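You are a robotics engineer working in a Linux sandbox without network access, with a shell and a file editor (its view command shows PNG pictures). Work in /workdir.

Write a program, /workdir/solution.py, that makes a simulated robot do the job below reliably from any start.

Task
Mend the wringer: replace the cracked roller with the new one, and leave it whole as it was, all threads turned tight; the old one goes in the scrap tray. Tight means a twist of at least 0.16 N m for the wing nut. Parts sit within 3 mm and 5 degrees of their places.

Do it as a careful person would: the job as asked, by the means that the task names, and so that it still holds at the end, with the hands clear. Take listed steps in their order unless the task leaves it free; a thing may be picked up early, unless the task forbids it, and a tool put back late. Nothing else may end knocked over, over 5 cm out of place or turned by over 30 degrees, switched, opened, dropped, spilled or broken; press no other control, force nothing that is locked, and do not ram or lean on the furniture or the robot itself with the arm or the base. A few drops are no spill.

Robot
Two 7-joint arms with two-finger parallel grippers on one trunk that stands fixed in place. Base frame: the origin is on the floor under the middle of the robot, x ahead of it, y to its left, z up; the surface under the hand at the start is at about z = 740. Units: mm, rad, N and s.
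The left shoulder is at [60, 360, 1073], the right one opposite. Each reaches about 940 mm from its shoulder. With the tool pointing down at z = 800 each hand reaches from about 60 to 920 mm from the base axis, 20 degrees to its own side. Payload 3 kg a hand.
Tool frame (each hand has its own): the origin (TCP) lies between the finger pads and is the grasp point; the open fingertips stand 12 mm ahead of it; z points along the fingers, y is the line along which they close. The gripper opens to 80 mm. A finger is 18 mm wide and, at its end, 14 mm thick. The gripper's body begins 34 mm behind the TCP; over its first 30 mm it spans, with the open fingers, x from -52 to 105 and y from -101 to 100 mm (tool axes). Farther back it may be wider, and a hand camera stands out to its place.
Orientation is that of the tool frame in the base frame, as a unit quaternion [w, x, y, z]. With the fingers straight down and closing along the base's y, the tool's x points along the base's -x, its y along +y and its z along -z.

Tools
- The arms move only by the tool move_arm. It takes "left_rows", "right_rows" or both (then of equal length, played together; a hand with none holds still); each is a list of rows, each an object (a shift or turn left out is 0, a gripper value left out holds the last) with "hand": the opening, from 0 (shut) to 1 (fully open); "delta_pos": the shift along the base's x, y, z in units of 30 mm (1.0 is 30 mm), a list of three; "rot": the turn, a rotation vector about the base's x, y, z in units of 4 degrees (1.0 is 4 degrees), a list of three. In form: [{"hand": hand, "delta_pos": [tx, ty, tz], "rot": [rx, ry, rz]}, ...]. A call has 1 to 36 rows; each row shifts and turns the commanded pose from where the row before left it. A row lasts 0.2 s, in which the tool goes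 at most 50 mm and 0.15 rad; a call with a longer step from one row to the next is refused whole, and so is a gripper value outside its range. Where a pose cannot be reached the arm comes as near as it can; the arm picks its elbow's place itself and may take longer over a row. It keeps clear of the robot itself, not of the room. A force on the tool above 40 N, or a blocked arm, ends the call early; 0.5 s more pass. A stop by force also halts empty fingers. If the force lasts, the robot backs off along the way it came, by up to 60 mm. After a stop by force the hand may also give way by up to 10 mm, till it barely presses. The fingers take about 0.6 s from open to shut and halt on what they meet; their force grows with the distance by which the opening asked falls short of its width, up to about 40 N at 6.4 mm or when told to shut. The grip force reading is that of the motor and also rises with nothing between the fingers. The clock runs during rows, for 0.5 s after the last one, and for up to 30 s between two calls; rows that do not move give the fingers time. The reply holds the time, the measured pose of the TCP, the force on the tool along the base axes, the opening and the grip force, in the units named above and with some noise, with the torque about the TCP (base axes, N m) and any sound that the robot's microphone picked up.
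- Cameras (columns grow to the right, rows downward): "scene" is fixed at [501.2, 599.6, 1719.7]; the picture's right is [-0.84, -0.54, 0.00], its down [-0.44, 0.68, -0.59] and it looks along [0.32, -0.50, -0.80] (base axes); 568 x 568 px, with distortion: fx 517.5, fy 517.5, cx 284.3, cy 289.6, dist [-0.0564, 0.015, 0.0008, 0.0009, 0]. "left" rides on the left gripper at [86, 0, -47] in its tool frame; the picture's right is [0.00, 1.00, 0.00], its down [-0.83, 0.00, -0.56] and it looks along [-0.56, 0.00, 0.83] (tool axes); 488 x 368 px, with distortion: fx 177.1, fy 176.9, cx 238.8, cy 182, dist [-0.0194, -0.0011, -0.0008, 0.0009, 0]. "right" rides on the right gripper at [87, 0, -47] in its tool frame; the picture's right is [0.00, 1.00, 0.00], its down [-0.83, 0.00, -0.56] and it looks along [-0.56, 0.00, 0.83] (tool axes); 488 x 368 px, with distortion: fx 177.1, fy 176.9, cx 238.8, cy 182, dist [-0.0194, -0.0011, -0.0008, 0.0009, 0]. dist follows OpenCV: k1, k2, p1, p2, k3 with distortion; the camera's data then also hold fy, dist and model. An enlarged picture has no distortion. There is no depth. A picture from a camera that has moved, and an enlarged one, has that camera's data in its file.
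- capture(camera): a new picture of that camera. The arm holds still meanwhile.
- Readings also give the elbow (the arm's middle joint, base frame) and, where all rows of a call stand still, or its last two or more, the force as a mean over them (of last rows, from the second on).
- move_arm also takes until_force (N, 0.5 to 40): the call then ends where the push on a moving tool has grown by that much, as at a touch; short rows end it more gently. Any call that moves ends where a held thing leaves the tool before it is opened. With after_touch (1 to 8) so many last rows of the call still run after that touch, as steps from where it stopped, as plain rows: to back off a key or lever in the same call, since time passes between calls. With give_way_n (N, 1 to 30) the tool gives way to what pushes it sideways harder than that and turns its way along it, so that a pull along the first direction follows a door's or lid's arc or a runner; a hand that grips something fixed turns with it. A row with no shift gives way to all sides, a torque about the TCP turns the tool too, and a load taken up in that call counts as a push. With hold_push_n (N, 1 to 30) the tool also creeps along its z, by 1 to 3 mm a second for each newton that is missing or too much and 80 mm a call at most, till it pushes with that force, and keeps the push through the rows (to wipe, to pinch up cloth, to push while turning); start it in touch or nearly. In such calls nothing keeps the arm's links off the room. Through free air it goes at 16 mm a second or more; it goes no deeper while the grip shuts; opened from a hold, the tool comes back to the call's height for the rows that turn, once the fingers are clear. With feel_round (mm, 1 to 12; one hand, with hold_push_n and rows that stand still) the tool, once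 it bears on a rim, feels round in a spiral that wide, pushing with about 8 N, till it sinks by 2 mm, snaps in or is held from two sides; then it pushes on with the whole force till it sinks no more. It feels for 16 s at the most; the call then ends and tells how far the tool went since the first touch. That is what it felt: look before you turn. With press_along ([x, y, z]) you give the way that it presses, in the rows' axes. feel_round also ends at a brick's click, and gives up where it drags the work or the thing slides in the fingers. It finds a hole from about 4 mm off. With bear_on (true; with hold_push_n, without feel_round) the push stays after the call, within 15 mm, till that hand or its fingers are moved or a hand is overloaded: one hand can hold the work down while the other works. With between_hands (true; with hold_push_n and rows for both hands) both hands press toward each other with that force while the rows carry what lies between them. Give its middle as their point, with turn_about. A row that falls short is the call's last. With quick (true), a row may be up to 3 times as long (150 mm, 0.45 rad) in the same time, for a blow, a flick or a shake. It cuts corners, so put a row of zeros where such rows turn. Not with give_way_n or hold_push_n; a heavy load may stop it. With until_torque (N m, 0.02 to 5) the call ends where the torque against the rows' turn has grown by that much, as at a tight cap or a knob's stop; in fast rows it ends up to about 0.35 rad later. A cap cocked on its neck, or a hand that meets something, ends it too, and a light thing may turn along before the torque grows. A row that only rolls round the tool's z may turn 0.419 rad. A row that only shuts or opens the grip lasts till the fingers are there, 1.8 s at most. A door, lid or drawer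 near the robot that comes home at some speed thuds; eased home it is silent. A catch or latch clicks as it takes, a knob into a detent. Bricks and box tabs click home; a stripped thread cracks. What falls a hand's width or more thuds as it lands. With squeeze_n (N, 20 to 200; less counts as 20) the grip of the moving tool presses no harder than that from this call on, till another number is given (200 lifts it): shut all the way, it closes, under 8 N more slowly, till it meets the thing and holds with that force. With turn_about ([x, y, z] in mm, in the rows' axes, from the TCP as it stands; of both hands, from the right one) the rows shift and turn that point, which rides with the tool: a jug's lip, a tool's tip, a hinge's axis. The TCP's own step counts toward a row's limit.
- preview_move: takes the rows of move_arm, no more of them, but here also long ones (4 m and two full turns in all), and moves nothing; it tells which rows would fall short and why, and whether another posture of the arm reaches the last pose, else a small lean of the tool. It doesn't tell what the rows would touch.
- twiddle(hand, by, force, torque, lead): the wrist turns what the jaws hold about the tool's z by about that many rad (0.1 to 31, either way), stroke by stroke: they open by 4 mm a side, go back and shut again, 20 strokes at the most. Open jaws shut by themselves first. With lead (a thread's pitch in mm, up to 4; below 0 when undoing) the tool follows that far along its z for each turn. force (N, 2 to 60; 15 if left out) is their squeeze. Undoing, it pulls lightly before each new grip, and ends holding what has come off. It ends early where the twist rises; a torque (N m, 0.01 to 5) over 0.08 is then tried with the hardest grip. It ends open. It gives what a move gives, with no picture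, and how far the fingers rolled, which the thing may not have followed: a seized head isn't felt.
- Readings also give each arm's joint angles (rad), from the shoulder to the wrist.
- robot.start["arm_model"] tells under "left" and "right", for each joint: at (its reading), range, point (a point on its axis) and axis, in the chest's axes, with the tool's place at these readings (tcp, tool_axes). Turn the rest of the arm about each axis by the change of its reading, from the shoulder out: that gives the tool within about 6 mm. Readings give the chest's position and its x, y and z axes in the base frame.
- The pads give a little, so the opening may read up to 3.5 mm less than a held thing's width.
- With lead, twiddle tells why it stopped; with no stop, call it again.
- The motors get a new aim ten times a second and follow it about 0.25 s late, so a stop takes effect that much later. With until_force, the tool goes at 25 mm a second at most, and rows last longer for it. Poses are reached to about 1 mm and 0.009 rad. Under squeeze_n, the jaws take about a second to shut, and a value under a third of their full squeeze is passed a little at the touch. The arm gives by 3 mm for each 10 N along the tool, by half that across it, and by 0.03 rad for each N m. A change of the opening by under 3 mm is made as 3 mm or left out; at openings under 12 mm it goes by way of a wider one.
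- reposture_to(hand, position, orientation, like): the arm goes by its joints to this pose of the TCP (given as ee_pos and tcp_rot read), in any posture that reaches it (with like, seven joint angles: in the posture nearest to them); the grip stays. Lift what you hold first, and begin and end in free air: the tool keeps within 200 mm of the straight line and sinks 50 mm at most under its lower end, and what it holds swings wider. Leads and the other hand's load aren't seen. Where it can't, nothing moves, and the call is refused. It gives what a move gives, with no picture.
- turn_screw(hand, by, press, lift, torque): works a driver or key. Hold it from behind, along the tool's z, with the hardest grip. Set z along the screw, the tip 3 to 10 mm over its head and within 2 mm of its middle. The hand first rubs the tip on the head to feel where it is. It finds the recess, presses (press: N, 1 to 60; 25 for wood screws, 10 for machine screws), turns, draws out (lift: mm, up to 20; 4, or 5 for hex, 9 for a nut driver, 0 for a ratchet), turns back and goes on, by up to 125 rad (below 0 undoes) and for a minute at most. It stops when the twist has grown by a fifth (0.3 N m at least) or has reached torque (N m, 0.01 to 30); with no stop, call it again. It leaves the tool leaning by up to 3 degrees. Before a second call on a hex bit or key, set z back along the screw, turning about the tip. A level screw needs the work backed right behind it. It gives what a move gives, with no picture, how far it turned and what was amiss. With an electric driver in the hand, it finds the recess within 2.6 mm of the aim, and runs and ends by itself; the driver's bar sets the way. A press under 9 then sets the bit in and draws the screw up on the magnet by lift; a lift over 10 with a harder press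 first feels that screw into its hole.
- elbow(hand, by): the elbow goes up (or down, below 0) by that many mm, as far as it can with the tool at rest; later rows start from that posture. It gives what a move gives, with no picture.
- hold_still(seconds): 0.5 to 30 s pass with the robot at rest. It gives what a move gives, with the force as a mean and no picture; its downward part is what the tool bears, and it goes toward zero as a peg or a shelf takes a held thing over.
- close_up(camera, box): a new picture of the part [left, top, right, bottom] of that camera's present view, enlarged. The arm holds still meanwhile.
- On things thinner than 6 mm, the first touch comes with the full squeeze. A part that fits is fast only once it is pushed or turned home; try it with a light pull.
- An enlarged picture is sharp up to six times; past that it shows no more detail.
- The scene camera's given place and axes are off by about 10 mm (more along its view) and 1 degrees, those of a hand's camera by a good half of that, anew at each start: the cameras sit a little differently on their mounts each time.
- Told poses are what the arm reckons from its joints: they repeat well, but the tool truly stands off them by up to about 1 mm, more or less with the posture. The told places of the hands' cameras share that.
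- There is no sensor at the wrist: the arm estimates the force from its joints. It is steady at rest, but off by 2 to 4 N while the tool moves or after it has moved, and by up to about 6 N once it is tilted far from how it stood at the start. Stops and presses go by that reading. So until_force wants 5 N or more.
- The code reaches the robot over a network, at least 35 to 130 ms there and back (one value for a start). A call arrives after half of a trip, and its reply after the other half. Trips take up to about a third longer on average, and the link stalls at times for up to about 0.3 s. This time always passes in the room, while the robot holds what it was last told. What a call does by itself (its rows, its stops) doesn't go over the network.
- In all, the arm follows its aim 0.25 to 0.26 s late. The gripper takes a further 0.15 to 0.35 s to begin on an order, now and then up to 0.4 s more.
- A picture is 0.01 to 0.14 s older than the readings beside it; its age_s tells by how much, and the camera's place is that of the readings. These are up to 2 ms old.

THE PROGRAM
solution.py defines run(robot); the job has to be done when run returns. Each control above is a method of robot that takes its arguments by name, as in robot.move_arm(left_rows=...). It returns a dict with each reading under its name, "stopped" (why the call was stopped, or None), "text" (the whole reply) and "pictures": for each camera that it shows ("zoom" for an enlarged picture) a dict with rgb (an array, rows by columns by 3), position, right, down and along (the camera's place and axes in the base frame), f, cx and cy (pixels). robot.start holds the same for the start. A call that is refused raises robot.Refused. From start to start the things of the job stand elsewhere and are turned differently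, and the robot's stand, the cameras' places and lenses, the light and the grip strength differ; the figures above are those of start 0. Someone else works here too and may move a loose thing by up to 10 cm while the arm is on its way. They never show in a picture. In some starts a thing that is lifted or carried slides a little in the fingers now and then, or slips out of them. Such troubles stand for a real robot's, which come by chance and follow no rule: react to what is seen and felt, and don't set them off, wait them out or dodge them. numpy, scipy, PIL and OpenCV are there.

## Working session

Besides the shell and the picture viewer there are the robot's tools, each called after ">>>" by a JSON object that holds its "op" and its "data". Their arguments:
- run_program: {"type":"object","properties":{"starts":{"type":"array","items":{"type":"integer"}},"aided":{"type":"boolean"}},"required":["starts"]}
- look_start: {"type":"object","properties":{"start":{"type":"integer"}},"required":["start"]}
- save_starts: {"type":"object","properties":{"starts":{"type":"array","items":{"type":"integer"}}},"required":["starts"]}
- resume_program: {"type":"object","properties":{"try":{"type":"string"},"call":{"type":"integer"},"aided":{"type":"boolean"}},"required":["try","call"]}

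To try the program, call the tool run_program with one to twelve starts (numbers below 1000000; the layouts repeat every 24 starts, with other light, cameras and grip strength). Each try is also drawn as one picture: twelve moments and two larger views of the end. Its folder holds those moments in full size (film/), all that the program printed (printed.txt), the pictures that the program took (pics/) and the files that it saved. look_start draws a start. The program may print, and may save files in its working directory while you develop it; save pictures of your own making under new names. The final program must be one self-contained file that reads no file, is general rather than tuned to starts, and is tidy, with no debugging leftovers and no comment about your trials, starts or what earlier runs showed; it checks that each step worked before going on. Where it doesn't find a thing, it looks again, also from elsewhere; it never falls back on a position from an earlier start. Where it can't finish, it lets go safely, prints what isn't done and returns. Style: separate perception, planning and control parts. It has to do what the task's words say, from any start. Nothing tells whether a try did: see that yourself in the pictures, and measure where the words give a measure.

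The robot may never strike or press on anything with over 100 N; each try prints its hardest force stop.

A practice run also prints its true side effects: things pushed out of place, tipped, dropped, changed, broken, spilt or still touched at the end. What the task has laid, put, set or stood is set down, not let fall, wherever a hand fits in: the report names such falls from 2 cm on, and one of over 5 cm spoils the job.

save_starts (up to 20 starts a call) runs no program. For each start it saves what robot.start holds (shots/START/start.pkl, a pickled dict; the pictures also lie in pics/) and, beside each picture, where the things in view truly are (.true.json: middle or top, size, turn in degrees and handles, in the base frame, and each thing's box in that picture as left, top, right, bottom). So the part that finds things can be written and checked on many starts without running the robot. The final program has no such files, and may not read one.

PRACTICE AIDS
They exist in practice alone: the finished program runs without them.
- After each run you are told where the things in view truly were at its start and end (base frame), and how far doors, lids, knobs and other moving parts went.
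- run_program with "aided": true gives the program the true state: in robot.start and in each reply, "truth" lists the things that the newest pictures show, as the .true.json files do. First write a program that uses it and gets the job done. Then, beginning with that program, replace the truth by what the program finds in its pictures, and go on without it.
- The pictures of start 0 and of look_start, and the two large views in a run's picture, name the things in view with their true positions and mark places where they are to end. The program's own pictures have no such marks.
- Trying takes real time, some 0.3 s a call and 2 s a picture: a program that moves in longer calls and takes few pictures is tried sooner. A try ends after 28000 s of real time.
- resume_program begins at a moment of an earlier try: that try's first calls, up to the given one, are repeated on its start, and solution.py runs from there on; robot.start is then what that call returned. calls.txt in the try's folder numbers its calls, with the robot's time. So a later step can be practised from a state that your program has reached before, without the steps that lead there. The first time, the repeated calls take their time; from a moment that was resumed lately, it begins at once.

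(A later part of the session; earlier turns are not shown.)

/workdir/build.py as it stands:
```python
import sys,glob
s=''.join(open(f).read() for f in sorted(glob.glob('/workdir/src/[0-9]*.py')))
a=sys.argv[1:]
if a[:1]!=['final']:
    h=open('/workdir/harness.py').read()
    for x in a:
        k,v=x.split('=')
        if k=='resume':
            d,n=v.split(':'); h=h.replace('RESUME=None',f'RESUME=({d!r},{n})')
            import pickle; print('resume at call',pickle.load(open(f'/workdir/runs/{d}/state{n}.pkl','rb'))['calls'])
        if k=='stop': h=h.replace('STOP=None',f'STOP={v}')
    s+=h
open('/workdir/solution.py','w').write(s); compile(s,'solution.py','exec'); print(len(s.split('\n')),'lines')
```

```bash
cd /workdir; ls; wc -l src/*.py harness.py build.py dev.py t2.py; cat src/1_geometry.py src/2_parts.py
```

```text
build.py
cal1.pkl
dev.py
harness.py
lib0.py
mont.py
old
pics
runs
shots
solution.py
src
start0
t1.py
t2.py
tab.py
ut.py
v
  178 src/1_geometry.py
  120 src/2_parts.py
  316 src/3_perception.py
  215 src/4_planning.py
  156 src/5_control.py
  479 src/6_job.py
   84 harness.py
   13 build.py
   29 dev.py
   23 t2.py
 1613 total
"""Mend a wringer: take it apart, swap the cracked roller for the new one, and build it up again.

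Lengths are in mm and angles in degrees. A pose is a 4 x 4 matrix in the base frame. In a
part's own frame, x runs along the part and z points up.
"""
import functools
import itertools
from dataclasses import dataclass

import cv2
import numpy as np
from scipy.spatial.transform import Rotation


class Setback(Exception):
    """An attempt went wrong, and may be made again."""


class Failure(Exception):
    """The job cannot be finished."""


# ======================================================================================
# Geometry
# ======================================================================================

X, Y, Z = np.eye(3)


def make_pose(position, rotation):
    pose = np.eye(4)
    pose[:3, :3], pose[:3, 3] = rotation, position
    return pose


def shift(x=0.0, y=0.0, z=0.0):
    return make_pose((x, y, z), np.eye(3))


def from_twist(twist):
    return make_pose(twist[:3], Rotation.from_rotvec(twist[3:], degrees=True).as_matrix())


def to_twist(pose):
    return np.r_[pose[:3, 3], Rotation.from_matrix(pose[:3, :3]).as_rotvec(degrees=True)]


def turn(axis, angle):
    return from_twist(np.r_[0, 0, 0, angle * axis])


def inverse(pose):
    return make_pose(-pose[:3, :3].T @ pose[:3, 3], pose[:3, :3].T)


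def transform(pose, points):
    return np.asarray(points, float) @ pose[:3, :3].T + pose[:3, 3]


def place_of(pose):
    return pose[:3, 3].copy()


def raised(pose, height):
    return shift(z=height) @ pose


def heading(pose):
    """The direction of a pose's x axis, seen from above."""
    return np.degrees(np.arctan2(pose[1, 0], pose[0, 0]))


def angle_between(first, second):
    return np.degrees(np.arccos(np.clip(first @ second, -1, 1)))


def separation(first, second):
    return np.linalg.norm(place_of(first) - place_of(second))


def wrap(angle, period=360.0):
    return (angle + period / 2) % period - period / 2


def unit(vectors):
    return vectors / np.maximum(np.linalg.norm(vectors, axis=-1, keepdims=True), 1e-9)


def prism(polygon, span, pose=np.eye(4)):
    """The two rings of corners of a convex, counter-clockwise polygon drawn out along z."""
    return transform(pose, [np.c_[polygon, np.full(len(polygon), z)] for z in span])


def box(xs, ys, zs):
    (x0, x1), (y0, y1) = sorted(xs), sorted(ys)
    return prism([(x0, y0), (x1, y0), (x1, y1), (x0, y1)], zs)


def cylinder(radius, span, pose=np.eye(4)):
    angles = np.linspace(0, 2 * np.pi, 32, endpoint=False)
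    return prism(radius * np.c_[np.cos(angles), np.sin(angles)], span, pose)


class Shape:
    """A union of prisms, kept as the planes of their faces and as their edges."""

    def __init__(self, prisms):
        self.prisms = prisms
        normals, anchors, starts, ends, faces, self.first_faces = [], [], [], [], [], []
        for bottom, top in prisms:
            first, count = len(normals), len(bottom)
            this, after = np.arange(count), np.roll(np.arange(count), -1)
            up = unit(top[0] - bottom[0])
            self.first_faces.append(first)
            normals += [*unit(np.cross(bottom[after] - bottom, up)), -up, up]
            anchors += [*bottom, bottom[0], top[0]]
            starts += [*bottom, *top, *bottom[after]]
            ends += [*bottom[after], *top[after], *top[after]]
            faces += [*(first + np.c_[np.tile(this, 3), np.r_[np.repeat([count, count + 1], count), after]])]
        self.normals, self.starts, self.faces = np.array(normals), np.array(starts), np.array(faces)
        self.offsets = (self.normals * anchors).sum(1)
        self.spans = np.array(ends) - self.starts
        self.sharp = (self.normals[self.faces[:, 0]] * self.normals[self.faces[:, 1]]).sum(1) < 0.85
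        self.skeleton = np.r_[self.starts[::2], self.edge_points(self.sharp, 12)[0]]
        self.radius = np.linalg.norm(self.starts, axis=1).max()

    def distances(self, points):
        """About how far each point lies outside each prism; negative inside."""
        return np.maximum.reduceat(points @ self.normals.T - self.offsets, self.first_faces, axis=-1)

    def edge_points(self, chosen, spacing):
        """Points along the chosen edges, each with the stretch of edge that it stands for."""
        starts, spans = self.starts[chosen], self.spans[chosen]
        counts = np.ceil(np.linalg.norm(spans, axis=1) / spacing).astype(int)
        edge = np.repeat(np.arange(len(counts)), counts)
        index = np.arange(counts.sum()) - np.repeat(np.cumsum(counts) - counts, counts)
        steps = spans[edge] / counts[edge, None]
        return starts[edge] + steps * (index[:, None] + 0.5), steps

    def outline(self, eye, spacing):
        """Points on the silhouette and the creases that face an eye, but not on seams."""
        facing = (self.normals @ eye > self.offsets)[self.faces]
        points, steps = self.edge_points((facing[:, 0] != facing[:, 1]) | (self.sharp & facing[:, 0]), spacing)
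        alone = (self.distances(points) < 0.2).sum(1) == 1
        return points[alone], steps[alone]

    def hides(self, eye, points):
        """Which points lie behind the shape, seen from an eye."""
        rate = ((points - eye) @ self.normals.T).astype(np.float32)
        rate[np.abs(rate) < 1e-6] = 1e-6
        crossing = (self.offsets - 0.15 - self.normals @ eye).astype(np.float32) / rate
        enter = np.maximum.reduceat(np.where(rate < 0, crossing, 0), self.first_faces, axis=1)
        leave = np.minimum.reduceat(np.where(rate > 0, crossing, 1), self.first_faces, axis=1)
        return (enter < np.minimum(leave, 1)).any(1)


class Thing:
    """A shape and where it is."""

    def __init__(self, shape, pose):
        self.shape, self.pose = shape, pose

    def points(self):
        return transform(self.pose, self.shape.skeleton)

    def distance(self, points):
        return self.shape.distances(transform(inverse(self.pose), points)).min(-1)

    def hides(self, eye, points):
        to_local = inverse(self.pose)
        return self.shape.hides(transform(to_local, eye), transform(to_local, points))

    def gap_to(self, other):
        """About how much room there is between two things; exact only when it is small."""
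        apart = separation(self.pose, other.pose) - self.shape.radius - other.shape.radius
        if apart > 30:
            return apart
        return min(self.distance(other.points()).min(), other.distance(self.points()).min())


# ======================================================================================
# The things of the job
# ======================================================================================

TABLE_HEIGHT = 740.0
BOTH = (1, -1)
LYING = turn(Y, 90)
STUD_X, STUD_TOP = 134.0, 182.0
THREAD_PITCH = 1.25

FRAME = Shape(
    [box((-160, 160), (-45, 45), (0, 16)), cylinder(22, (-100, 100), shift(z=60) @ LYING)]
    + [solid for end in BOTH for solid in (
        box((end * 124, end * 144), (-28, 28), (16.3, 140)),
        box((end * 102, end * 124), (-28, 28), (16.3, 96)),
        cylinder(4, (140, STUD_TOP - 0.7), shift(end * STUD_X)))]
    + [solid for end in BOTH for side in BOTH for solid in (
        box((end * 106, end * 124), (side * 15.5, side * 28), (96, 140)),
        box((end * 102, end * 106), (side * 9, side * 28), (96, 140)))])
CRANK_ROOM = Shape([box((-240, -144), (-20, 20), (0, 70))])


@dataclass(frozen=True, eq=False)
class Kind:
    """What is known of a sort of part."""

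    shape: Shape
    tint: tuple             # weights of log red, green and blue by which it stands out from the table
    patch: tuple            # length, width and height of the area that shows this tint from above
    foot: float             # height of its origin above the table
    width: float = 0.0      # between the fingers
    opening: float = 0.0    # of the fingers, to go round it
    grip_height: float = 0.0
    entry: float = 0.0      # how far above its seat it is clear of the wringer
    round: bool = False


ROLLER_SHAPE = Shape([cylinder(22, (-100, 100), LYING), cylinder(8, (-122, 122), LYING)])
NEW_ROLLER = Kind(ROLLER_SHAPE, (0, 0.2, 0.8), (200, 42, 0), 22,
                  width=44, opening=68, grip_height=7, entry=58, round=True)
OLD_ROLLER = Kind(ROLLER_SHAPE, (0, 1.5, -1), (200, 42, 0), 22,
                  width=44, opening=68, grip_height=7, entry=58, round=True)
YOKE = Kind(
    Shape([box((-107, 107), (-11, 11), (7, 23))]
          + [box((end * 107, end * 123), (-13, 13), (-23, 23)) for end in BOTH]),
    (1.6, -0.9, -0.3), (246, 22, 21), 23, width=22, opening=50, grip_height=18, entry=28)
BAR = Kind(
    Shape([box((-152, 152), (-17, 17), (-8, 8))]
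          + [cylinder(5, (8.25, 8.26), shift(end * STUD_X)) for end in BOTH]),
    (1, 0.5, -0.6), (304, 34, 8), 8, width=34, opening=60, grip_height=6.5, entry=24)
NUT = Kind(
    Shape([cylinder(9, (-11, 0)), cylinder(4.6, (0.25, 0.26))]
          + [prism([(7, -8.5), (18.2, -2.9), (21.2, 9.4), (13.2, 11.3), (7, -0.5)], (-2, 2),
                   turn(Z, angle) @ turn(X, 90)) for angle in (0, 180)]),
    (-0.3, 1.5, -1.1), (24, 14, 0), 11, width=18, opening=54, grip_height=3.5, entry=7)
TRAY = Kind(
    Shape([box((-133, 133), (side * 47.5, side * 49.5), (0, 24)) for side in BOTH]
          + [box((end * 142.5, end * 144.5), (-38, 38), (0, 24)) for end in BOTH]),
    (-1, 0, 1), (286, 96, 18), 0)
RACK = Kind(Shape([box((-75, 75), (-72, 72), (0, 6))]), (1, 0.5, -0.6), (146, 146, 6), 0)


class Part(Thing):
    """A loose thing. Its seat is its pose in the wringer's frame when that is whole."""

    def __init__(self, name, kind, seat=None):
        super().__init__(kind.shape, None)
        self.name, self.kind, self.seat = name, kind, seat
        self.lost = False


class World:
    """Everything that has been found so far."""

    def __init__(self):
        self.frame = Thing(FRAME, None)
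        self.nuts = [Part(f"{name} wing nut", NUT, shift(end * STUD_X, 0, 186))
                     for name, end in (("left", 1), ("right", -1))]
        self.bar = Part("pressure bar", BAR, shift(z=166))
        self.yoke = Part("bearing yoke", YOKE, shift(z=135))
        self.old_roller = Part("cracked roller", OLD_ROLLER, shift(z=104))
        self.new_roller = Part("new roller", NEW_ROLLER, shift(z=104))
        self.tray = Part("scrap tray", TRAY)
        self.rack = Part("rack", RACK)
        self.built_in = [*self.nuts, self.bar, self.yoke, self.old_roller]
        self.table = None

    @property
    def table_height(self):
        return TABLE_HEIGHT if self.frame.pose is None else self.frame.pose[2, 3]

    def things(self, *without):
        every = [self.frame, *self.built_in, self.new_roller, self.tray, self.rack]
        return [thing for thing in every if thing.pose is not None and thing not in without]

    def whole_wringer(self):
        """The shape of the wringer as it stands at first."""
        return Shape(FRAME.prisms + [transform(part.seat, solid)
                                     for part in self.built_in for solid in part.shape.prisms])

    def set_wringer(self, pose):
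        self.frame.pose = pose
        for part in self.built_in:
            part.pose = self.seat_of(part)

    def seat_of(self, part):
        return self.frame.pose @ part.seat

    def seat_error(self, part):
        """How far a part is from its seat, and by what angle; it may lie either way round."""
        error = inverse(self.seat_of(part)) @ part.pose
        slant = angle_between(error[:3, 2], Z) if not part.kind.round else 0
        swing = angle_between(np.abs(error[:3, 0]), X) if part.kind is not NUT else 0
        return np.linalg.norm(place_of(error)), max(slant, swing)

    def in_tray(self, part):
        ends = transform(inverse(self.tray.pose) @ part.pose, [100 * X, -100 * X])
        return bool((np.abs(ends) < (135, 35, 34)).all())
```

```bash
cd /workdir; cat src/3_perception.py
```

```text
# ======================================================================================
# Perception
# ======================================================================================

GOOD_SUPPORT = 0.58


class Mount:
    """How a camera truly sits, relative to its told pose."""

    def __init__(self, pose=np.eye(4)):
        self.pose = pose


def told_pose(picture):
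    axes = np.c_[picture["right"], picture["down"], picture["along"]]
    return make_pose(picture["position"], Rotation.from_matrix(axes).as_matrix())


class View:
    """A picture as a pinhole image in logarithmic colours, with the hands that stood in it."""

    def __init__(self, picture, mount, hands=()):
        self.f, self.centre = picture["f"], np.array([picture["cx"], picture["cy"]])
        rgb = picture["rgb"]
        if "dist" in picture:
            lenses = [np.array([[self.f, 0, self.centre[0]], [0, fy, self.centre[1]], [0, 0, 1]])
                      for fy in (picture["fy"], self.f)]
            rgb = cv2.undistort(rgb, lenses[0], np.array(picture["dist"], float), None, lenses[1])
        self.colours = cv2.GaussianBlur(np.log(rgb.astype(np.float32) + 30), (0, 0), 0.7)
        self.size = np.array(rgb.shape[1::-1])
        self.told, self.mount, self.hands = told_pose(picture), mount, list(hands)

    @property
    def pose(self):
        return self.told @ self.mount.pose

    def project(self, points):
        """The pixels of base-frame points, and whether they lie inside the picture."""
        local = transform(inverse(self.pose), points)
        pixels = self.centre + self.f * local[..., :2] / np.maximum(local[..., 2:], 1e-3)
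        return pixels, (local[..., 2] > 15) & ((pixels > 3) & (pixels < self.size - 4)).all(-1)

    def sees(self, points, things=()):
        seen = self.project(points)[1]
        for thing in [*self.hands, *things]:
            if seen.any():
                seen[seen] = ~thing.hides(place_of(self.pose), points[seen])
        return seen

    def sample(self, pixels):
        """The colours at a two-dimensional array of pixels."""
        return cv2.remap(self.colours, np.clip(pixels, -9, 9999).astype(np.float32), None,
                         cv2.INTER_LINEAR, borderMode=cv2.BORDER_REPLICATE)

    def tint_map(self, grid, tint, scenery=()):
        """The tint at a grid of points, with NaN where they are not seen."""
        values = self.sample(self.project(grid)[0]) @ np.float32(tint)
        return np.where(self.sees(grid, scenery), values, np.nan)


class Edges:
    """The edges that a thing should show in a view, and the colour steps found across them."""

    FAINTEST = 0.05

    def __init__(self, view, thing, others):
        self.view, self.thing = view, thing
        eye = place_of(view.pose)
        nearest = max(thing.distance(eye), 40)
        points, steps = thing.shape.outline(transform(inverse(thing.pose), eye), np.clip(6 * nearest / view.f, 0.8, 6))
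        seen = view.sees(transform(thing.pose, points), others)
        self.points, steps = points[seen], steps[seen]
        self.to_camera = inverse(view.pose) @ thing.pose
        self.seen_from_camera = transform(self.to_camera, self.points)
        self.scales = view.f / self.seen_from_camera[:, 2]
        self.pixels = view.project(transform(thing.pose, self.points))[0]
        along = view.project(transform(thing.pose, self.points + steps))[0] - self.pixels
        self.lengths = np.minimum(np.linalg.norm(along, axis=1), 10)
        self.tangents = unit(along)
        self.normals = self.tangents[:, ::-1] * [1, -1]

    def spreads(self, doubt):
        """A doubt in mm, as pixels at each point."""
        return np.clip(doubt * self.scales, 1.2, 30)

    def strengths(self, reach):
        """Offsets along the normals in half pixels, and how strong the colour step is at each."""
        offsets = np.arange(-2 * reach - 2, 2 * reach + 3) / 2
        lines = self.pixels[:, None] + offsets[:, None] * self.normals[:, None]
        colours = sum(self.view.sample(lines + aside * self.tangents[:, None]) for aside in (-1.5, 0, 1.5)) / 3
        return offsets[2:-2], np.linalg.norm(colours[:, 4:] - colours[:, :-4], axis=2)

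    def match(self, spreads):
        """For each point, the offset of the likeliest colour step, and how clear that is (0 to 1)."""
        offsets, strength = self.strengths(int(2.5 * spreads.max()) + 1)
        offsets, before, middle, after = offsets[1:-1], strength[:, :-2], strength[:, 1:-1], strength[:, 2:]
        peaks = (middle >= before) & (middle > after) & (middle > self.FAINTEST)
        likelihood = peaks * np.sqrt(middle) * np.exp(-0.5 * (offsets / spreads[:, None]) ** 2)
        best = np.arange(len(middle)), likelihood.argmax(1)
        bend = np.minimum(before[best] - 2 * middle[best] + after[best], -1e-6)
        found = offsets[best[1]] + np.clip((before[best] - after[best]) / bend / 4, -0.5, 0.5)
        return found, peaks[best] * np.minimum(middle[best] / 0.2, 1)

    def jacobians(self):
        """How the points move along their normals with a twist of the thing, and of the camera."""
        seen = self.seen_from_camera
        rate = np.c_[self.normals, -(self.normals * seen[:, :2]).sum(1) / seen[:, 2]] * self.scales[:, None]
        local = rate @ self.to_camera[:3, :3]
        return np.c_[local, np.radians(np.cross(self.points, local))], -np.c_[rate, np.radians(np.cross(seen, rate))]


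def freedom(mm, degrees):
    """Standard deviations of a pose along and about its own axes."""
    return np.r_[np.broadcast_to(mm, 3), np.broadcast_to(degrees, 3)].astype(float)


def visible_edges(views, things, scenery):
    found = [Edges(view, thing, [*things, *scenery]) for view in views for thing in things]
    return [edges for edges in found if len(edges.points)]


def align(views, things, free, doubt, scenery=(), rounds=8):
    """Moves the things and mounts in `free` until the things' edges lie on those in the views.

    `free` maps each of them to the standard deviations of its present pose, `doubt` is how far
    off the edges may be at first, and `scenery` is what may hide them.
    """
    slots = {item: slice(6 * k, 6 * k + 6) for k, item in enumerate(free)}
    priors = {item: item.pose for item in free}
    stiffness = 1 / np.concatenate(list(free.values())) ** 2
    for reach in np.geomspace(doubt, 0.3, rounds):
        terms = []
        for edges in visible_edges(views, things, scenery):
            spreads = edges.spreads(reach)
            offsets, clarity = edges.match(spreads)
            rows = np.zeros((len(offsets), len(stiffness)))
            for item, jacobian in zip((edges.thing, edges.view.mount), edges.jacobians()):
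                if item in slots:
                    rows[:, slots[item]] = jacobian
            terms.append((rows, offsets, spreads, clarity * edges.lengths / 8))
        if not terms:
            return
        rows, offsets, spreads, weights = map(np.concatenate, zip(*terms))
        drift = np.concatenate([to_twist(inverse(priors[item]) @ item.pose) for item in free])
        step = np.zeros(len(stiffness))
        for tolerance in (2, 1, 0.7, 0.5, 0.5):
            misfit = (offsets - rows @ step) / (tolerance * spreads)
            weighted = rows.T * weights * (1.2 / spreads) / (1 + misfit ** 2) ** 2
            step = np.linalg.solve(weighted @ rows + np.diag(stiffness), weighted @ offsets - stiffness * drift)
        for item, slot in slots.items():
            item.pose = item.pose @ from_twist(step[slot])


def support(views, things, scenery=()):
    """The share of the things' visible outline that lies on edges in the views."""
    total = matched = 0.0
    for edges in visible_edges(views, things, scenery):
        spreads = edges.spreads(0.3)
        offsets, clarity = edges.match(spreads)
        total += edges.lengths.sum()
        matched += (edges.lengths * np.sqrt(clarity) * (np.abs(offsets) < spreads)).sum()
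    return matched / max(total, 150)


def scan(views, thing, leeway, scenery):
    """Moves a thing, within its leeway, to where most colour steps meet its outline."""
    found = visible_edges(views, [thing], scenery)
    if not found:
        return
    rates = np.concatenate([edges.jacobians()[0] for edges in found])
    reach = int(np.clip(4 * np.linalg.norm(rates * leeway, axis=1).mean(), 5, 90))
    gains = np.concatenate([np.tanh(edges.strengths(reach)[1] / 0.3) * edges.lengths[:, None] for edges in found])
    few = slice(None, None, len(rates) // 400 + 1)
    rates, gains = rates[few], np.float32(gains[few])
    random = np.random.default_rng(0)
    elite = random.normal(size=(40, 6)) * 1.3 * leeway
    for _ in range(7):
        spread = elite - elite.mean(0)
        twists = np.r_[elite, elite.mean(0) + random.normal(size=(1500, len(elite))) @ spread / 5.5]
        blur = max(0.3 * (spread @ rates.T).std(0).mean(), 1)
        soft = cv2.GaussianBlur(gains, (int(6 * blur) | 1, 1), blur)
        columns = np.clip(np.rint(2 * (twists @ rates.T + reach)).astype(int), 0, 4 * reach)
        scores = soft[np.arange(len(rates)), columns].sum(1) * (1 - 0.005 * ((twists / leeway) ** 2).sum(1))
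        elite = twists[np.argsort(-scores)[:40]]
    thing.pose = thing.pose @ from_twist(elite[0])


def best_fit(views, shape, guesses, leeway, scenery=()):
    """Fits a shape from each of several poses; gives the best pose and its support."""
    fits = [(None, 0.0)]
    for guess, scans in itertools.product(guesses, (0, 2)):
        thing = Thing(shape, guess)
        for share in (1, 0.4)[:scans]:
            scan(views, thing, share * leeway, scenery)
        align(views, [thing], {thing: leeway}, 1.5, scenery, rounds=6)
        fits.append((thing.pose, support(views, [thing], scenery)))
    return max(fits, key=lambda fit: fit[1])


def level_grid(centre, radius, height, cell):
    axis = np.arange(-radius, radius + cell / 2, cell)
    xs, ys = np.meshgrid(centre[0] + axis, centre[1] + axis)
    return np.dstack([xs, ys, np.full(xs.shape, height)])


def peaks_of(scores, apart, count):
    """The indices of the highest local maxima of a map."""
    tops = np.argwhere((scores == cv2.dilate(scores, np.ones((apart, apart), np.uint8))) & (scores > 0))
    return sorted(map(tuple, tops), key=lambda index: -scores[index])[:count]


def patch_masks(length, width, cell, angle):
    """Averaging masks for a turned rectangle, and for a strip beside each of its four sides."""
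    gap = 4 + 0.1 * width
    grid = level_grid((0, 0), cell * np.ceil((np.hypot(length, width) / 2 + gap + 12) / cell), 0, cell)
    x, y = np.moveaxis(transform(turn(Z, -angle), grid)[..., :2], -1, 0)
    along, across = np.abs(x) < length / 2, np.abs(y) < width / 2
    masks = [along & across]
    masks += [along & (np.abs(side * y - width / 2 - gap - 5) < 5) for side in BOTH]
    masks += [across & (np.abs(end * x - length / 2 - gap - 5) < 5) for end in BOTH]
    return [np.float32(mask / mask.sum()) for mask in masks]


def spot(view, kind, centre, radius, floor, scenery, count=3):
    """Poses at which a part may lie on a level floor: where its tint stands out as its outline would."""
    length, width, height = kind.patch
    cell = min(4.0, width / 7)
    grid = level_grid(centre, radius + length / 2, floor + kind.foot + height, cell)
    tint = view.tint_map(grid, kind.tint, scenery)
    unseen = np.isnan(tint)
    if unseen.all():
        return []
    tint[unseen] = np.median(tint[~unseen])
    angles = np.arange(0, 180, np.clip(np.degrees(0.6 * width / length), 4, 20))
    scores = []
    for angle in angles:
        inside, *around = [cv2.filter2D(tint, -1, mask) for mask in patch_masks(length, width, cell, angle)]
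        scores.append(inside - (np.mean(around, axis=0) + np.max(around, axis=0)) / 2)
    best, which = np.max(scores, axis=0), np.argmax(scores, axis=0)
    return [shift(*grid[index][:2], floor + kind.foot) @ turn(Z, angles[which[index]])
            for index in peaks_of(best, int(40 / cell) | 1, count) if best[index] > 0.1]


def spot_wringer(views):
    """Poses at which the wringer may stand: where two green posts rise at the right distance."""
    cell, heights = 5, TABLE_HEIGHT + np.arange(30, 140, 20)
    column = 0
    for height in heights:
        grid = level_grid((700, 0), 450, height, cell)
        green = np.array([view.tint_map(grid, (-1, 1, 0)) for view in views])
        votes = np.where(np.isnan(green), 0.25, np.clip(green / 0.15 - 0.9, 0, 1))
        column = column + np.float32(votes.min(0) * ((~np.isnan(green)).sum(0) > 1))
    column = cv2.GaussianBlur(column, (0, 0), 2)
    posts = [(column[index], grid[index][:2]) for index in peaks_of(column, 9, 6)]
    guesses = []
    for (strength, first), (other_strength, second) in itertools.combinations(posts, 2):
        span = (first - second) * np.sign(first[1] - second[1])
        if abs(np.linalg.norm(span) - 246) < 45:
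            pose = shift(*(first + second) / 2, TABLE_HEIGHT) @ turn(Z, np.degrees(np.arctan2(span[1], span[0])))
            guesses.append((strength * other_strength, pose))
    return [pose for _, pose in sorted(guesses, key=lambda guess: -guess[0])[:3]]


class TableTop:
    """Where the wood of the table top shows, and where its left and right sides are."""

    CELL = 6

    def __init__(self, views, frame):
        self.grid = level_grid(place_of(frame.pose), 900, frame.pose[2, 3], self.CELL)
        distance = frame.distance(self.grid)
        votes = np.zeros(distance.shape, np.float32)
        for view in views:
            warmth = view.tint_map(self.grid, (1, -1.35, 0.35))
            beside = warmth[(distance > 40) & (distance < 140) & ~np.isnan(warmth)]
            if len(beside) > 200:
                votes += np.nan_to_num(np.clip(warmth - np.percentile(beside, 65) + 0.08, -0.04, 0.06))
        wood = cv2.morphologyEx(np.uint8(cv2.GaussianBlur(votes, (0, 0), 1) > 0.005), cv2.MORPH_OPEN, np.ones((7, 7)))
        labels = cv2.connectedComponents(wood | (distance < 60))[1]
        top = labels == labels.flat[distance.argmin()]
        near = top[:, np.abs(self.grid[0, :, 0] - frame.pose[0, 3]) < 150]
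        ys = np.where(near, self.grid[:, :1, 1], np.nan)[:, near.any(0)]
        self.sides = np.median(np.nanmin(ys, axis=0)), np.median(np.nanmax(ys, axis=0))
        self.top = np.uint8(top)

    def cells(self, points):
        index = np.rint((points[..., :2] - self.grid[0, 0, :2]) / self.CELL)
        return np.clip(index, 0, len(self.top) - 1).astype(np.int32)

    def room(self, points, taken):
        """How far points are from the table's edge and from the things in `taken`, each with its margin."""
        free = self.top.copy()
        for thing, margin in taken:
            outline = cv2.convexHull(self.cells(thing.points()))
            cv2.fillConvexPoly(free, outline, 0)
            cv2.polylines(free, [outline], True, 0, int(2 * margin / self.CELL) + 1)
        columns, rows = np.moveaxis(self.cells(points), -1, 0)
        return self.CELL * cv2.distanceTransform(free, cv2.DIST_L2, 5)[rows, columns]


def calibrate(views, wringer, mount):
    """Finds a camera's mount and the wringer's pose from views all round it; gives their support."""
    fits = [(view, *best_fit([view], wringer.shape, [wringer.pose], freedom(10, (0.6, 0.6, 1)))) for view in views]
    good = [(view, pose) for view, pose, quality in fits if quality > GOOD_SUPPORT]
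    if len(good) < 4:
        return 0.0
    rows = np.concatenate([np.c_[np.eye(3), -view.pose[:3, :3]] for view, _ in good])
    solution = np.linalg.lstsq(rows, np.concatenate([place_of(pose) for _, pose in good]), rcond=None)[0]
    wringer.pose = shift(*solution[:3]) @ turn(Z, np.median([heading(pose) for _, pose in good]))
    mount.pose = mount.pose @ shift(*solution[3:])
    views = [view for view, _ in good]
    align(views, [wringer], {wringer: freedom(3, (0.1, 0.1, 1)), mount: freedom(4, 0.8)}, 3, rounds=10)
    return support(views, [wringer])
```

```bash
cd /workdir; cat src/4_planning.py src/5_control.py
```

```text
# ======================================================================================
# Planning
# ======================================================================================

DOWN = turn(Y, 180)
CAMERA_DIP = 56.0       # of a hand camera's view below the horizontal while the tool points down
LOOK_HEIGHT = 70.0      # above a grasp


def finger_solids(opening):
    section = np.array([(1, 12), (1, -34), (34, -34), (30, -14), (18, 12)]) + (opening / 2, 0)
    return [prism(section, (-9.5, 9.5), turn(Z, 90 * side) @ turn(X, 90)) for side in BOTH]


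@functools.cache
def hand_shape(opening):
    """The room that a hand takes up, with its camera and wrist."""
    return Shape(finger_solids(opening) + [box((-54, 107), (-103, 103), (-64, -32)),
                                           box((-65, 120), (-105, 105), (-140, -64)),
                                           box((-70, 70), (-70, 70), (-270, -140))])


@functools.cache
def hand_front(opening):
    """What a hand hides from its own camera."""
    return Shape(finger_solids(opening) + [box((-52, 38), (-101, 101), (-64, -34))])


def tool_yaw(tool):
    return np.degrees(np.arctan2(-tool[0, 1], tool[1, 1]))


class Reach:
    """Where an arm can put its tool."""

    WRIST_BACK, WRIST_OFFSET, LONGEST = 207.0, 88.0, 706.0
    MIDDLE_TWIST, TWIST_RANGE = -45.0, 148.0

    def __init__(self, shoulder):
        self.shoulder = shoulder
        self.side = np.sign(shoulder[1])
        self.home = shift(560, self.side * 400, 1090) @ turn(Y, 10) @ DOWN

    def bearing(self, tool):
        x, y, _ = place_of(tool) - self.shoulder
        return np.degrees(np.arctan2(y, x))

    def twist(self, tool):
        """About how far the last joint is from the middle of its range."""
        return wrap(self.side * (tool_yaw(tool) - self.bearing(tool)) - self.MIDDLE_TWIST)

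    def twisted(self, tool, twist):
        """The pose turned about the vertical till it has that twist."""
        spin = turn(Z, self.side * (twist - self.twist(tool)))
        return make_pose(place_of(tool), (spin @ tool)[:3, :3])

    def stretch(self, tool):
        """The distance from the shoulder to the wrist."""
        span = place_of(tool) - self.WRIST_BACK * tool[:3, 2] - self.shoulder
        along = span @ tool[:3, 2]
        return np.hypot(along, np.linalg.norm(span - along * tool[:3, 2]) - self.WRIST_OFFSET)

    def strain(self, tool):
        """The cost of a pose: nothing at ease, growing toward the arm's limits, endless past them."""
        stretch, twist = self.stretch(tool), abs(self.twist(tool))
        if not 380 < stretch < self.LONGEST or twist > self.TWIST_RANGE or angle_between(tool[:3, 2], -Z) > 42:
            return np.inf
        return 0.5 * max(stretch - 680, 0) + 0.3 * max(twist - 110, 0)

    def line(self, start, target, step, turn_step):
        """Poses along a straight move, which turns the way round that the wrist allows."""
        spin = self.side * (self.twist(target) - self.twist(start)) + self.bearing(target) - self.bearing(start)
        tilt = to_twist(turn(Z, -spin) @ target @ inverse(start))[3:]
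        way = place_of(target) - place_of(start)
        count = int(max(np.linalg.norm(way) / step, (abs(spin) + np.linalg.norm(tilt)) / turn_step)) + 1
        return [make_pose(place_of(start) + share * way, (turn(Z, share * spin) @ turn(tilt, share) @ start)[:3, :3])
                for share in np.linspace(0, 1, count + 1)]


def cheapest(options, extra_cost):
    """Of (cost, option) pairs, the one that is cheapest with its extra cost; None if none will do."""
    best = (np.inf, None)
    for cost, option in sorted(options, key=lambda pair: pair[0]):
        if cost >= best[0]:
            break
        cost += extra_cost(option)
        if cost < best[0]:
            best = (cost, option)
    return best


class Planner:
    """Chooses grasps, places, viewpoints and routes for one arm."""

    def __init__(self, reach, world):
        self.reach, self.world = reach, world

    def visit_cost(self, tool, kind, obstacles):
        """The cost of lowering the open hand to a pose from above."""
        poses = [raised(tool, height) for height in (0, 25, max(LOOK_HEIGHT, kind.entry + 20))]
        cost = max(self.reach.strain(pose) for pose in poses)
        shape = hand_shape(kind.opening)
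        if cost == np.inf or Thing(shape, tool).points()[:, 2].min() < self.world.table_height + 1:
            return np.inf
        room = min(Thing(shape, pose).gap_to(thing) for pose in poses for thing in obstacles)
        return cost + 3 * max(9 - room, 0) if room > 1 else np.inf

    @staticmethod
    def rolls(kind, pose):
        """Poses that mean the same for a round part, so that the hand may tilt about it."""
        if not kind.round:
            return [(0, pose)]
        upright = make_pose(place_of(pose), np.c_[pose[:3, 0], unit(np.cross(Z, pose[:3, 0])),
                                                  unit(Z - pose[2, 0] * pose[:3, 0])])
        return [(abs(tilt), upright @ turn(X, tilt)) for tilt in range(-36, 37, 6)]

    def arrival(self, part, grip, goal):
        """The best of the equal poses in which a gripped part can be brought to a goal, with its cost."""
        options = [(cost + (flip / 6 if not part.kind.round else 0), pose @ turn(Z, flip))
                   for cost, pose in self.rolls(part.kind, goal) for flip in (0, 180)]
        obstacles = self.world.things(part, self.world.tray)
        return cheapest(options, lambda pose: self.visit_cost(pose @ inverse(grip), part.kind, obstacles))

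    def grasp(self, part, goal=None, avoid=()):
        """A grasp that also serves for the goal: its cost, and the poses of the part and the tool."""
        kind = part.kind
        offsets, leans = ((0,), (0,)) if kind is NUT else (range(-48, 49, 12), range(-18, 19, 6))
        holds = [(0.3 * abs(offset) + 0.006 * offset ** 2 + 1.5 * abs(lean),
                  turn(Z, flip) @ shift(offset, 0, kind.grip_height) @ turn(Y, lean) @ DOWN)
                 for offset in offsets for lean in leans for flip in (0, 180)]
        options = [(hold_cost + cost, (index, pose)) for index, (hold_cost, _) in enumerate(holds)
                   for cost, pose in self.rolls(kind, part.pose)]

        @functools.cache
        def goal_cost(index):
            return 0 if goal is None else self.arrival(part, inverse(holds[index][1]), goal)[0]

        def extra_cost(option):
            index, pose = option
            tool = pose @ holds[index][1]
            cost = self.visit_cost(tool, kind, self.world.things())
            cost += 20 * sum(separation(tool, other) < 20 for other in avoid)
            return cost + goal_cost(index) if cost < np.inf else cost

        cost, option = cheapest(options, extra_cost)
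        return (cost, None, None) if option is None else (cost, option[1], option[1] @ holds[option[0]][1])

    def parking(self, part, grip, avoid=()):
        """A pose on the bare table, well away from its edges and from other things."""
        world, kind = self.world, part.kind
        taken = [(thing, 40 if thing in (world.new_roller, world.tray) else 0) for thing in world.things(part)]
        taken += [(Thing(CRANK_ROOM, world.frame.pose), 0), *((Thing(part.shape, pose), 0) for pose in avoid)]
        spots = np.array([(x, y, world.table_height + kind.foot) for x in range(400, 900, 15)
                          for y in np.arange(world.table.sides[0] + 130, world.table.sides[1] - 130, 15)])
        half = kind.shape.starts[:, 0].max()
        options = []
        for angle in range(0, 360, 15):
            spine = transform(turn(Z, angle), np.outer(np.linspace(-half, half, 9), X))
            room = world.table.room(spots[:, None] + spine, taken).min(1) - kind.width / 2
            costs = (np.maximum(75 - room, 0) + 0.06 * np.linalg.norm(spots - place_of(part.pose), axis=1)
                     + 0.03 * abs(wrap(angle - heading(part.pose))))
            options += [(cost, (spot_, angle)) for cost, spot_ in zip(costs[room > 12], spots[room > 12])]

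        def pose_of(option):
            return shift(*option[0]) @ turn(Z, option[1])

        def extra_cost(option):
            tool = pose_of(option) @ inverse(grip)
            if self.reach.stretch(raised(tool, LOOK_HEIGHT)) > 685 or abs(self.reach.twist(tool)) > 110:
                return np.inf
            body = Thing(hand_shape(kind.opening), tool)
            room = min(body.gap_to(thing) for thing in world.things(part))
            return max(30 - room, 0) if room > 12 else np.inf

        option = cheapest(options, extra_cost)[1]
        return None if option is None else pose_of(option)

    def viewpoint(self, camera, target, wish, obstacles):
        """The tool pose whose camera looks at a point most nearly as wished: (azimuth, dip, distance)."""
        options = []
        for change in itertools.product((0, 15, -15, 30, -30, 60, -60), (0, 10, -10, -20), (0, 40, 90, 160, 260)):
            azimuth, dip, distance = np.add(wish, change)
            rotation = turn(Z, azimuth) @ turn(Y, dip - CAMERA_DIP) @ DOWN @ make_pose((0, 0, 0), camera[:3, :3])
            options.append((np.abs(change) @ (1, 1.5, 0.3), shift(*target) @ rotation @ shift(z=-distance)))

        def extra_cost(eye):
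            tool = eye @ inverse(camera)
            hand, cost = Thing(hand_shape(80), tool), self.reach.strain(tool)
            sides = self.world.table.sides if self.world.table else (-np.inf, np.inf)
            if cost == np.inf or hand.points()[:, 2].min() < self.world.table_height + 60:
                return np.inf
            if not sides[0] + 120 < tool[1, 3] < sides[1] - 120:
                return np.inf
            return cost if min(hand.gap_to(thing) for thing in obstacles) > 28 else np.inf

        eye = cheapest(options, extra_cost)[1]
        return None if eye is None else eye @ inverse(camera)

    def route(self, start, target, movers, obstacles):
        """Stops on a clear way to the target for `movers`, pairs of a shape and its pose in the tool."""
        def clear(pose):
            return self.reach.stretch(pose) < Reach.LONGEST + 6 and all(
                Thing(shape, pose @ held).gap_to(thing) > 14 for shape, held in movers for thing in obstacles)

        def lifted(pose, height):
            return raised(pose, max(height - pose[2, 3], 0))

        for detour, height in itertools.product(((), (self.reach.home,)), range(760, 1180, 20)):
            if height >= min(start[2, 3], target[2, 3]) - 20:
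                stops = [lifted(start, height), *detour, lifted(target, height)]
                if all(clear(pose) for leg in itertools.pairwise(stops) for pose in self.reach.line(*leg, 20, 10)):
                    return [*stops, target]
        return None


# ======================================================================================
# Control
# ======================================================================================

ROW_MM, ROW_DEGREES, MOST_ROWS, FULL_OPENING = 30.0, 4.0, 36, 80.0
REST = [{}]


class Robot:
    """The robot's tools, its newest readings and its two arms."""

    def __init__(self, tools):
        self.tools, self.readings = tools, dict(tools.start)
        self.left, self.right = Arm(self, "left"), Arm(self, "right")
        self.arms = (self.left, self.right)

    def call(self, tool, **arguments):
        try:
            reply = getattr(self.tools, tool)(**arguments)
        except self.tools.Refused as refusal:
            raise Setback(f"{tool} was refused: {refusal}") from refusal
        self.readings.update(reply)
        return reply

    def other(self, arm):
        return self.right if arm is self.left else self.left

    def scene(self):
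        return View(self.call("capture", camera="scene")["pictures"]["scene"], Mount())


class Arm:
    """One arm with its fingers, its camera and the part that it carries."""

    def __init__(self, robot, name):
        self.robot, self.name = robot, name
        start = robot.readings
        shoulder = start["chest position"] + start["arm_model"][name]["point"][0] @ np.array(start["chest axes"])
        self.reach = Reach(shoulder)
        picture = start["pictures"][name]
        self.lens = View(picture, Mount())
        self.told_camera = inverse(self.pose) @ self.lens.told
        self.load = self.grip = None

    def reading(self, key):
        return np.array(self.robot.readings[f"{self.name}_{key}"], float)

    @property
    def pose(self):
        return make_pose(self.reading("ee_pos"), Rotation.from_quat(np.roll(self.reading("tcp_rot"), -1)).as_matrix())

    @property
    def gap(self):
        return float(self.reading("finger_gap"))

    @property
    def camera(self):
        """The camera's true pose in the tool."""
        return self.told_camera @ self.lens.mount.pose

    def hand(self):
        return Thing(hand_shape(round(self.gap)), self.pose)

    def look(self, points=None):
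        """A picture from this hand, enlarged round the points if there are any."""
        pixels = []
        if points is not None:
            self.lens.told = self.pose @ self.told_camera
            pixels, inside = self.lens.project(points)
            pixels = pixels[inside]
        if len(pixels):
            half = np.maximum(0.55 * np.ptp(pixels, axis=0) + 8, self.lens.size / 11)
            middle = (pixels.min(0) + pixels.max(0)) / 2
            corners = np.clip([middle - half, middle + half], 0, self.lens.size)
            picture = self.robot.call("close_up", camera=self.name, box=corners.astype(int).ravel().tolist())
        else:
            picture = self.robot.call("capture", camera=self.name)
        hands = [Thing(hand_front(round(self.gap)), self.pose), self.robot.other(self).hand()]
        return View(next(iter(picture["pictures"].values())), self.lens.mount, hands)

    def play(self, rows, **until):
        """Runs rows; tells whether the force or torque in `until` ended them."""
        for first in range(0, len(rows), MOST_ROWS):
            stopped = self.robot.call("move_arm", **{f"{self.name}_rows": rows[first:first + MOST_ROWS]},
                                      **until)["stopped"]
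            for arm in self.robot.arms:
                arm.follow_load()
            if stopped and until and "asked" in stopped:
                return True
            if stopped:
                raise Setback(stopped)
        return False

    def follow_load(self):
        if self.load:
            part = self.load
            part.pose = self.pose @ self.grip
            if self.gap < 2:
                self.load, part.lost = None, True
                raise Setback(f"the {part.name} slipped out of the fingers")

    def rows_along(self, stops, step=40.0):
        rows, start = [], self.pose
        for stop in stops:
            for before, after in itertools.pairwise(self.reach.line(start, stop, step, min(step, 8))):
                rows.append({"delta_pos": ((place_of(after) - place_of(before)) / ROW_MM).tolist(),
                             "rot": (to_twist(after @ inverse(before))[3:] / ROW_DEGREES).tolist()})
            start = stop
        return rows

    def move(self, *stops, step=40.0):
        self.play(self.rows_along(stops, step) + REST)
        if separation(self.pose, stops[-1]) > 6:
            raise Setback(f"the {self.name} hand fell short")

    def settle(self, target, span=0.0):
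        """Corrects the pose till the tool, and points `span` to both sides of it, are on target."""
        points = np.outer((-span, 0, span), X)
        self.move(target, step=15)
        for _ in range(5):
            if np.abs(transform(self.pose, points) - transform(target, points))[:, :2].max() < 0.3:
                break
            self.play(self.rows_along([target]) + 2 * REST)

    def feel(self, target, force=7.0):
        """Moves slowly; tells whether a touch ended the move."""
        return self.play(self.rows_along([target], 4), until_force=force)

    def rise(self, height):
        self.move(raised(self.pose, height), step=20)

    @staticmethod
    def fingers(opening):
        return [{"hand": opening / FULL_OPENING}]

    def open(self, opening):
        self.load = None
        if abs(self.gap - opening) > 3:
            self.play(self.fingers(opening))

    def roll_rows(self, angle, pitch=0.0, step=23.0):
        """Rows that turn the tool about its own axis, counter-clockwise from above, along a thread."""
        count, up = int(np.ceil(abs(angle) / step)), -self.pose[:3, 2]
        return count * [{"delta_pos": (up * pitch * angle / 360 / count / ROW_MM).tolist(),
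                         "rot": (up * angle / count / ROW_DEGREES).tolist()}]

    def is_anchored(self):
        """Tugs gently at what the fingers hold; tells whether that kept the hand down."""
        start = self.pose
        self.play([{"delta_pos": [0, 0, 3.5 / ROW_MM]}] + REST)
        if self.pose[2, 3] - start[2, 3] > 2.2:
            return False
        self.play([{"delta_pos": [0, 0, -3.5 / ROW_MM]}])
        return True
```

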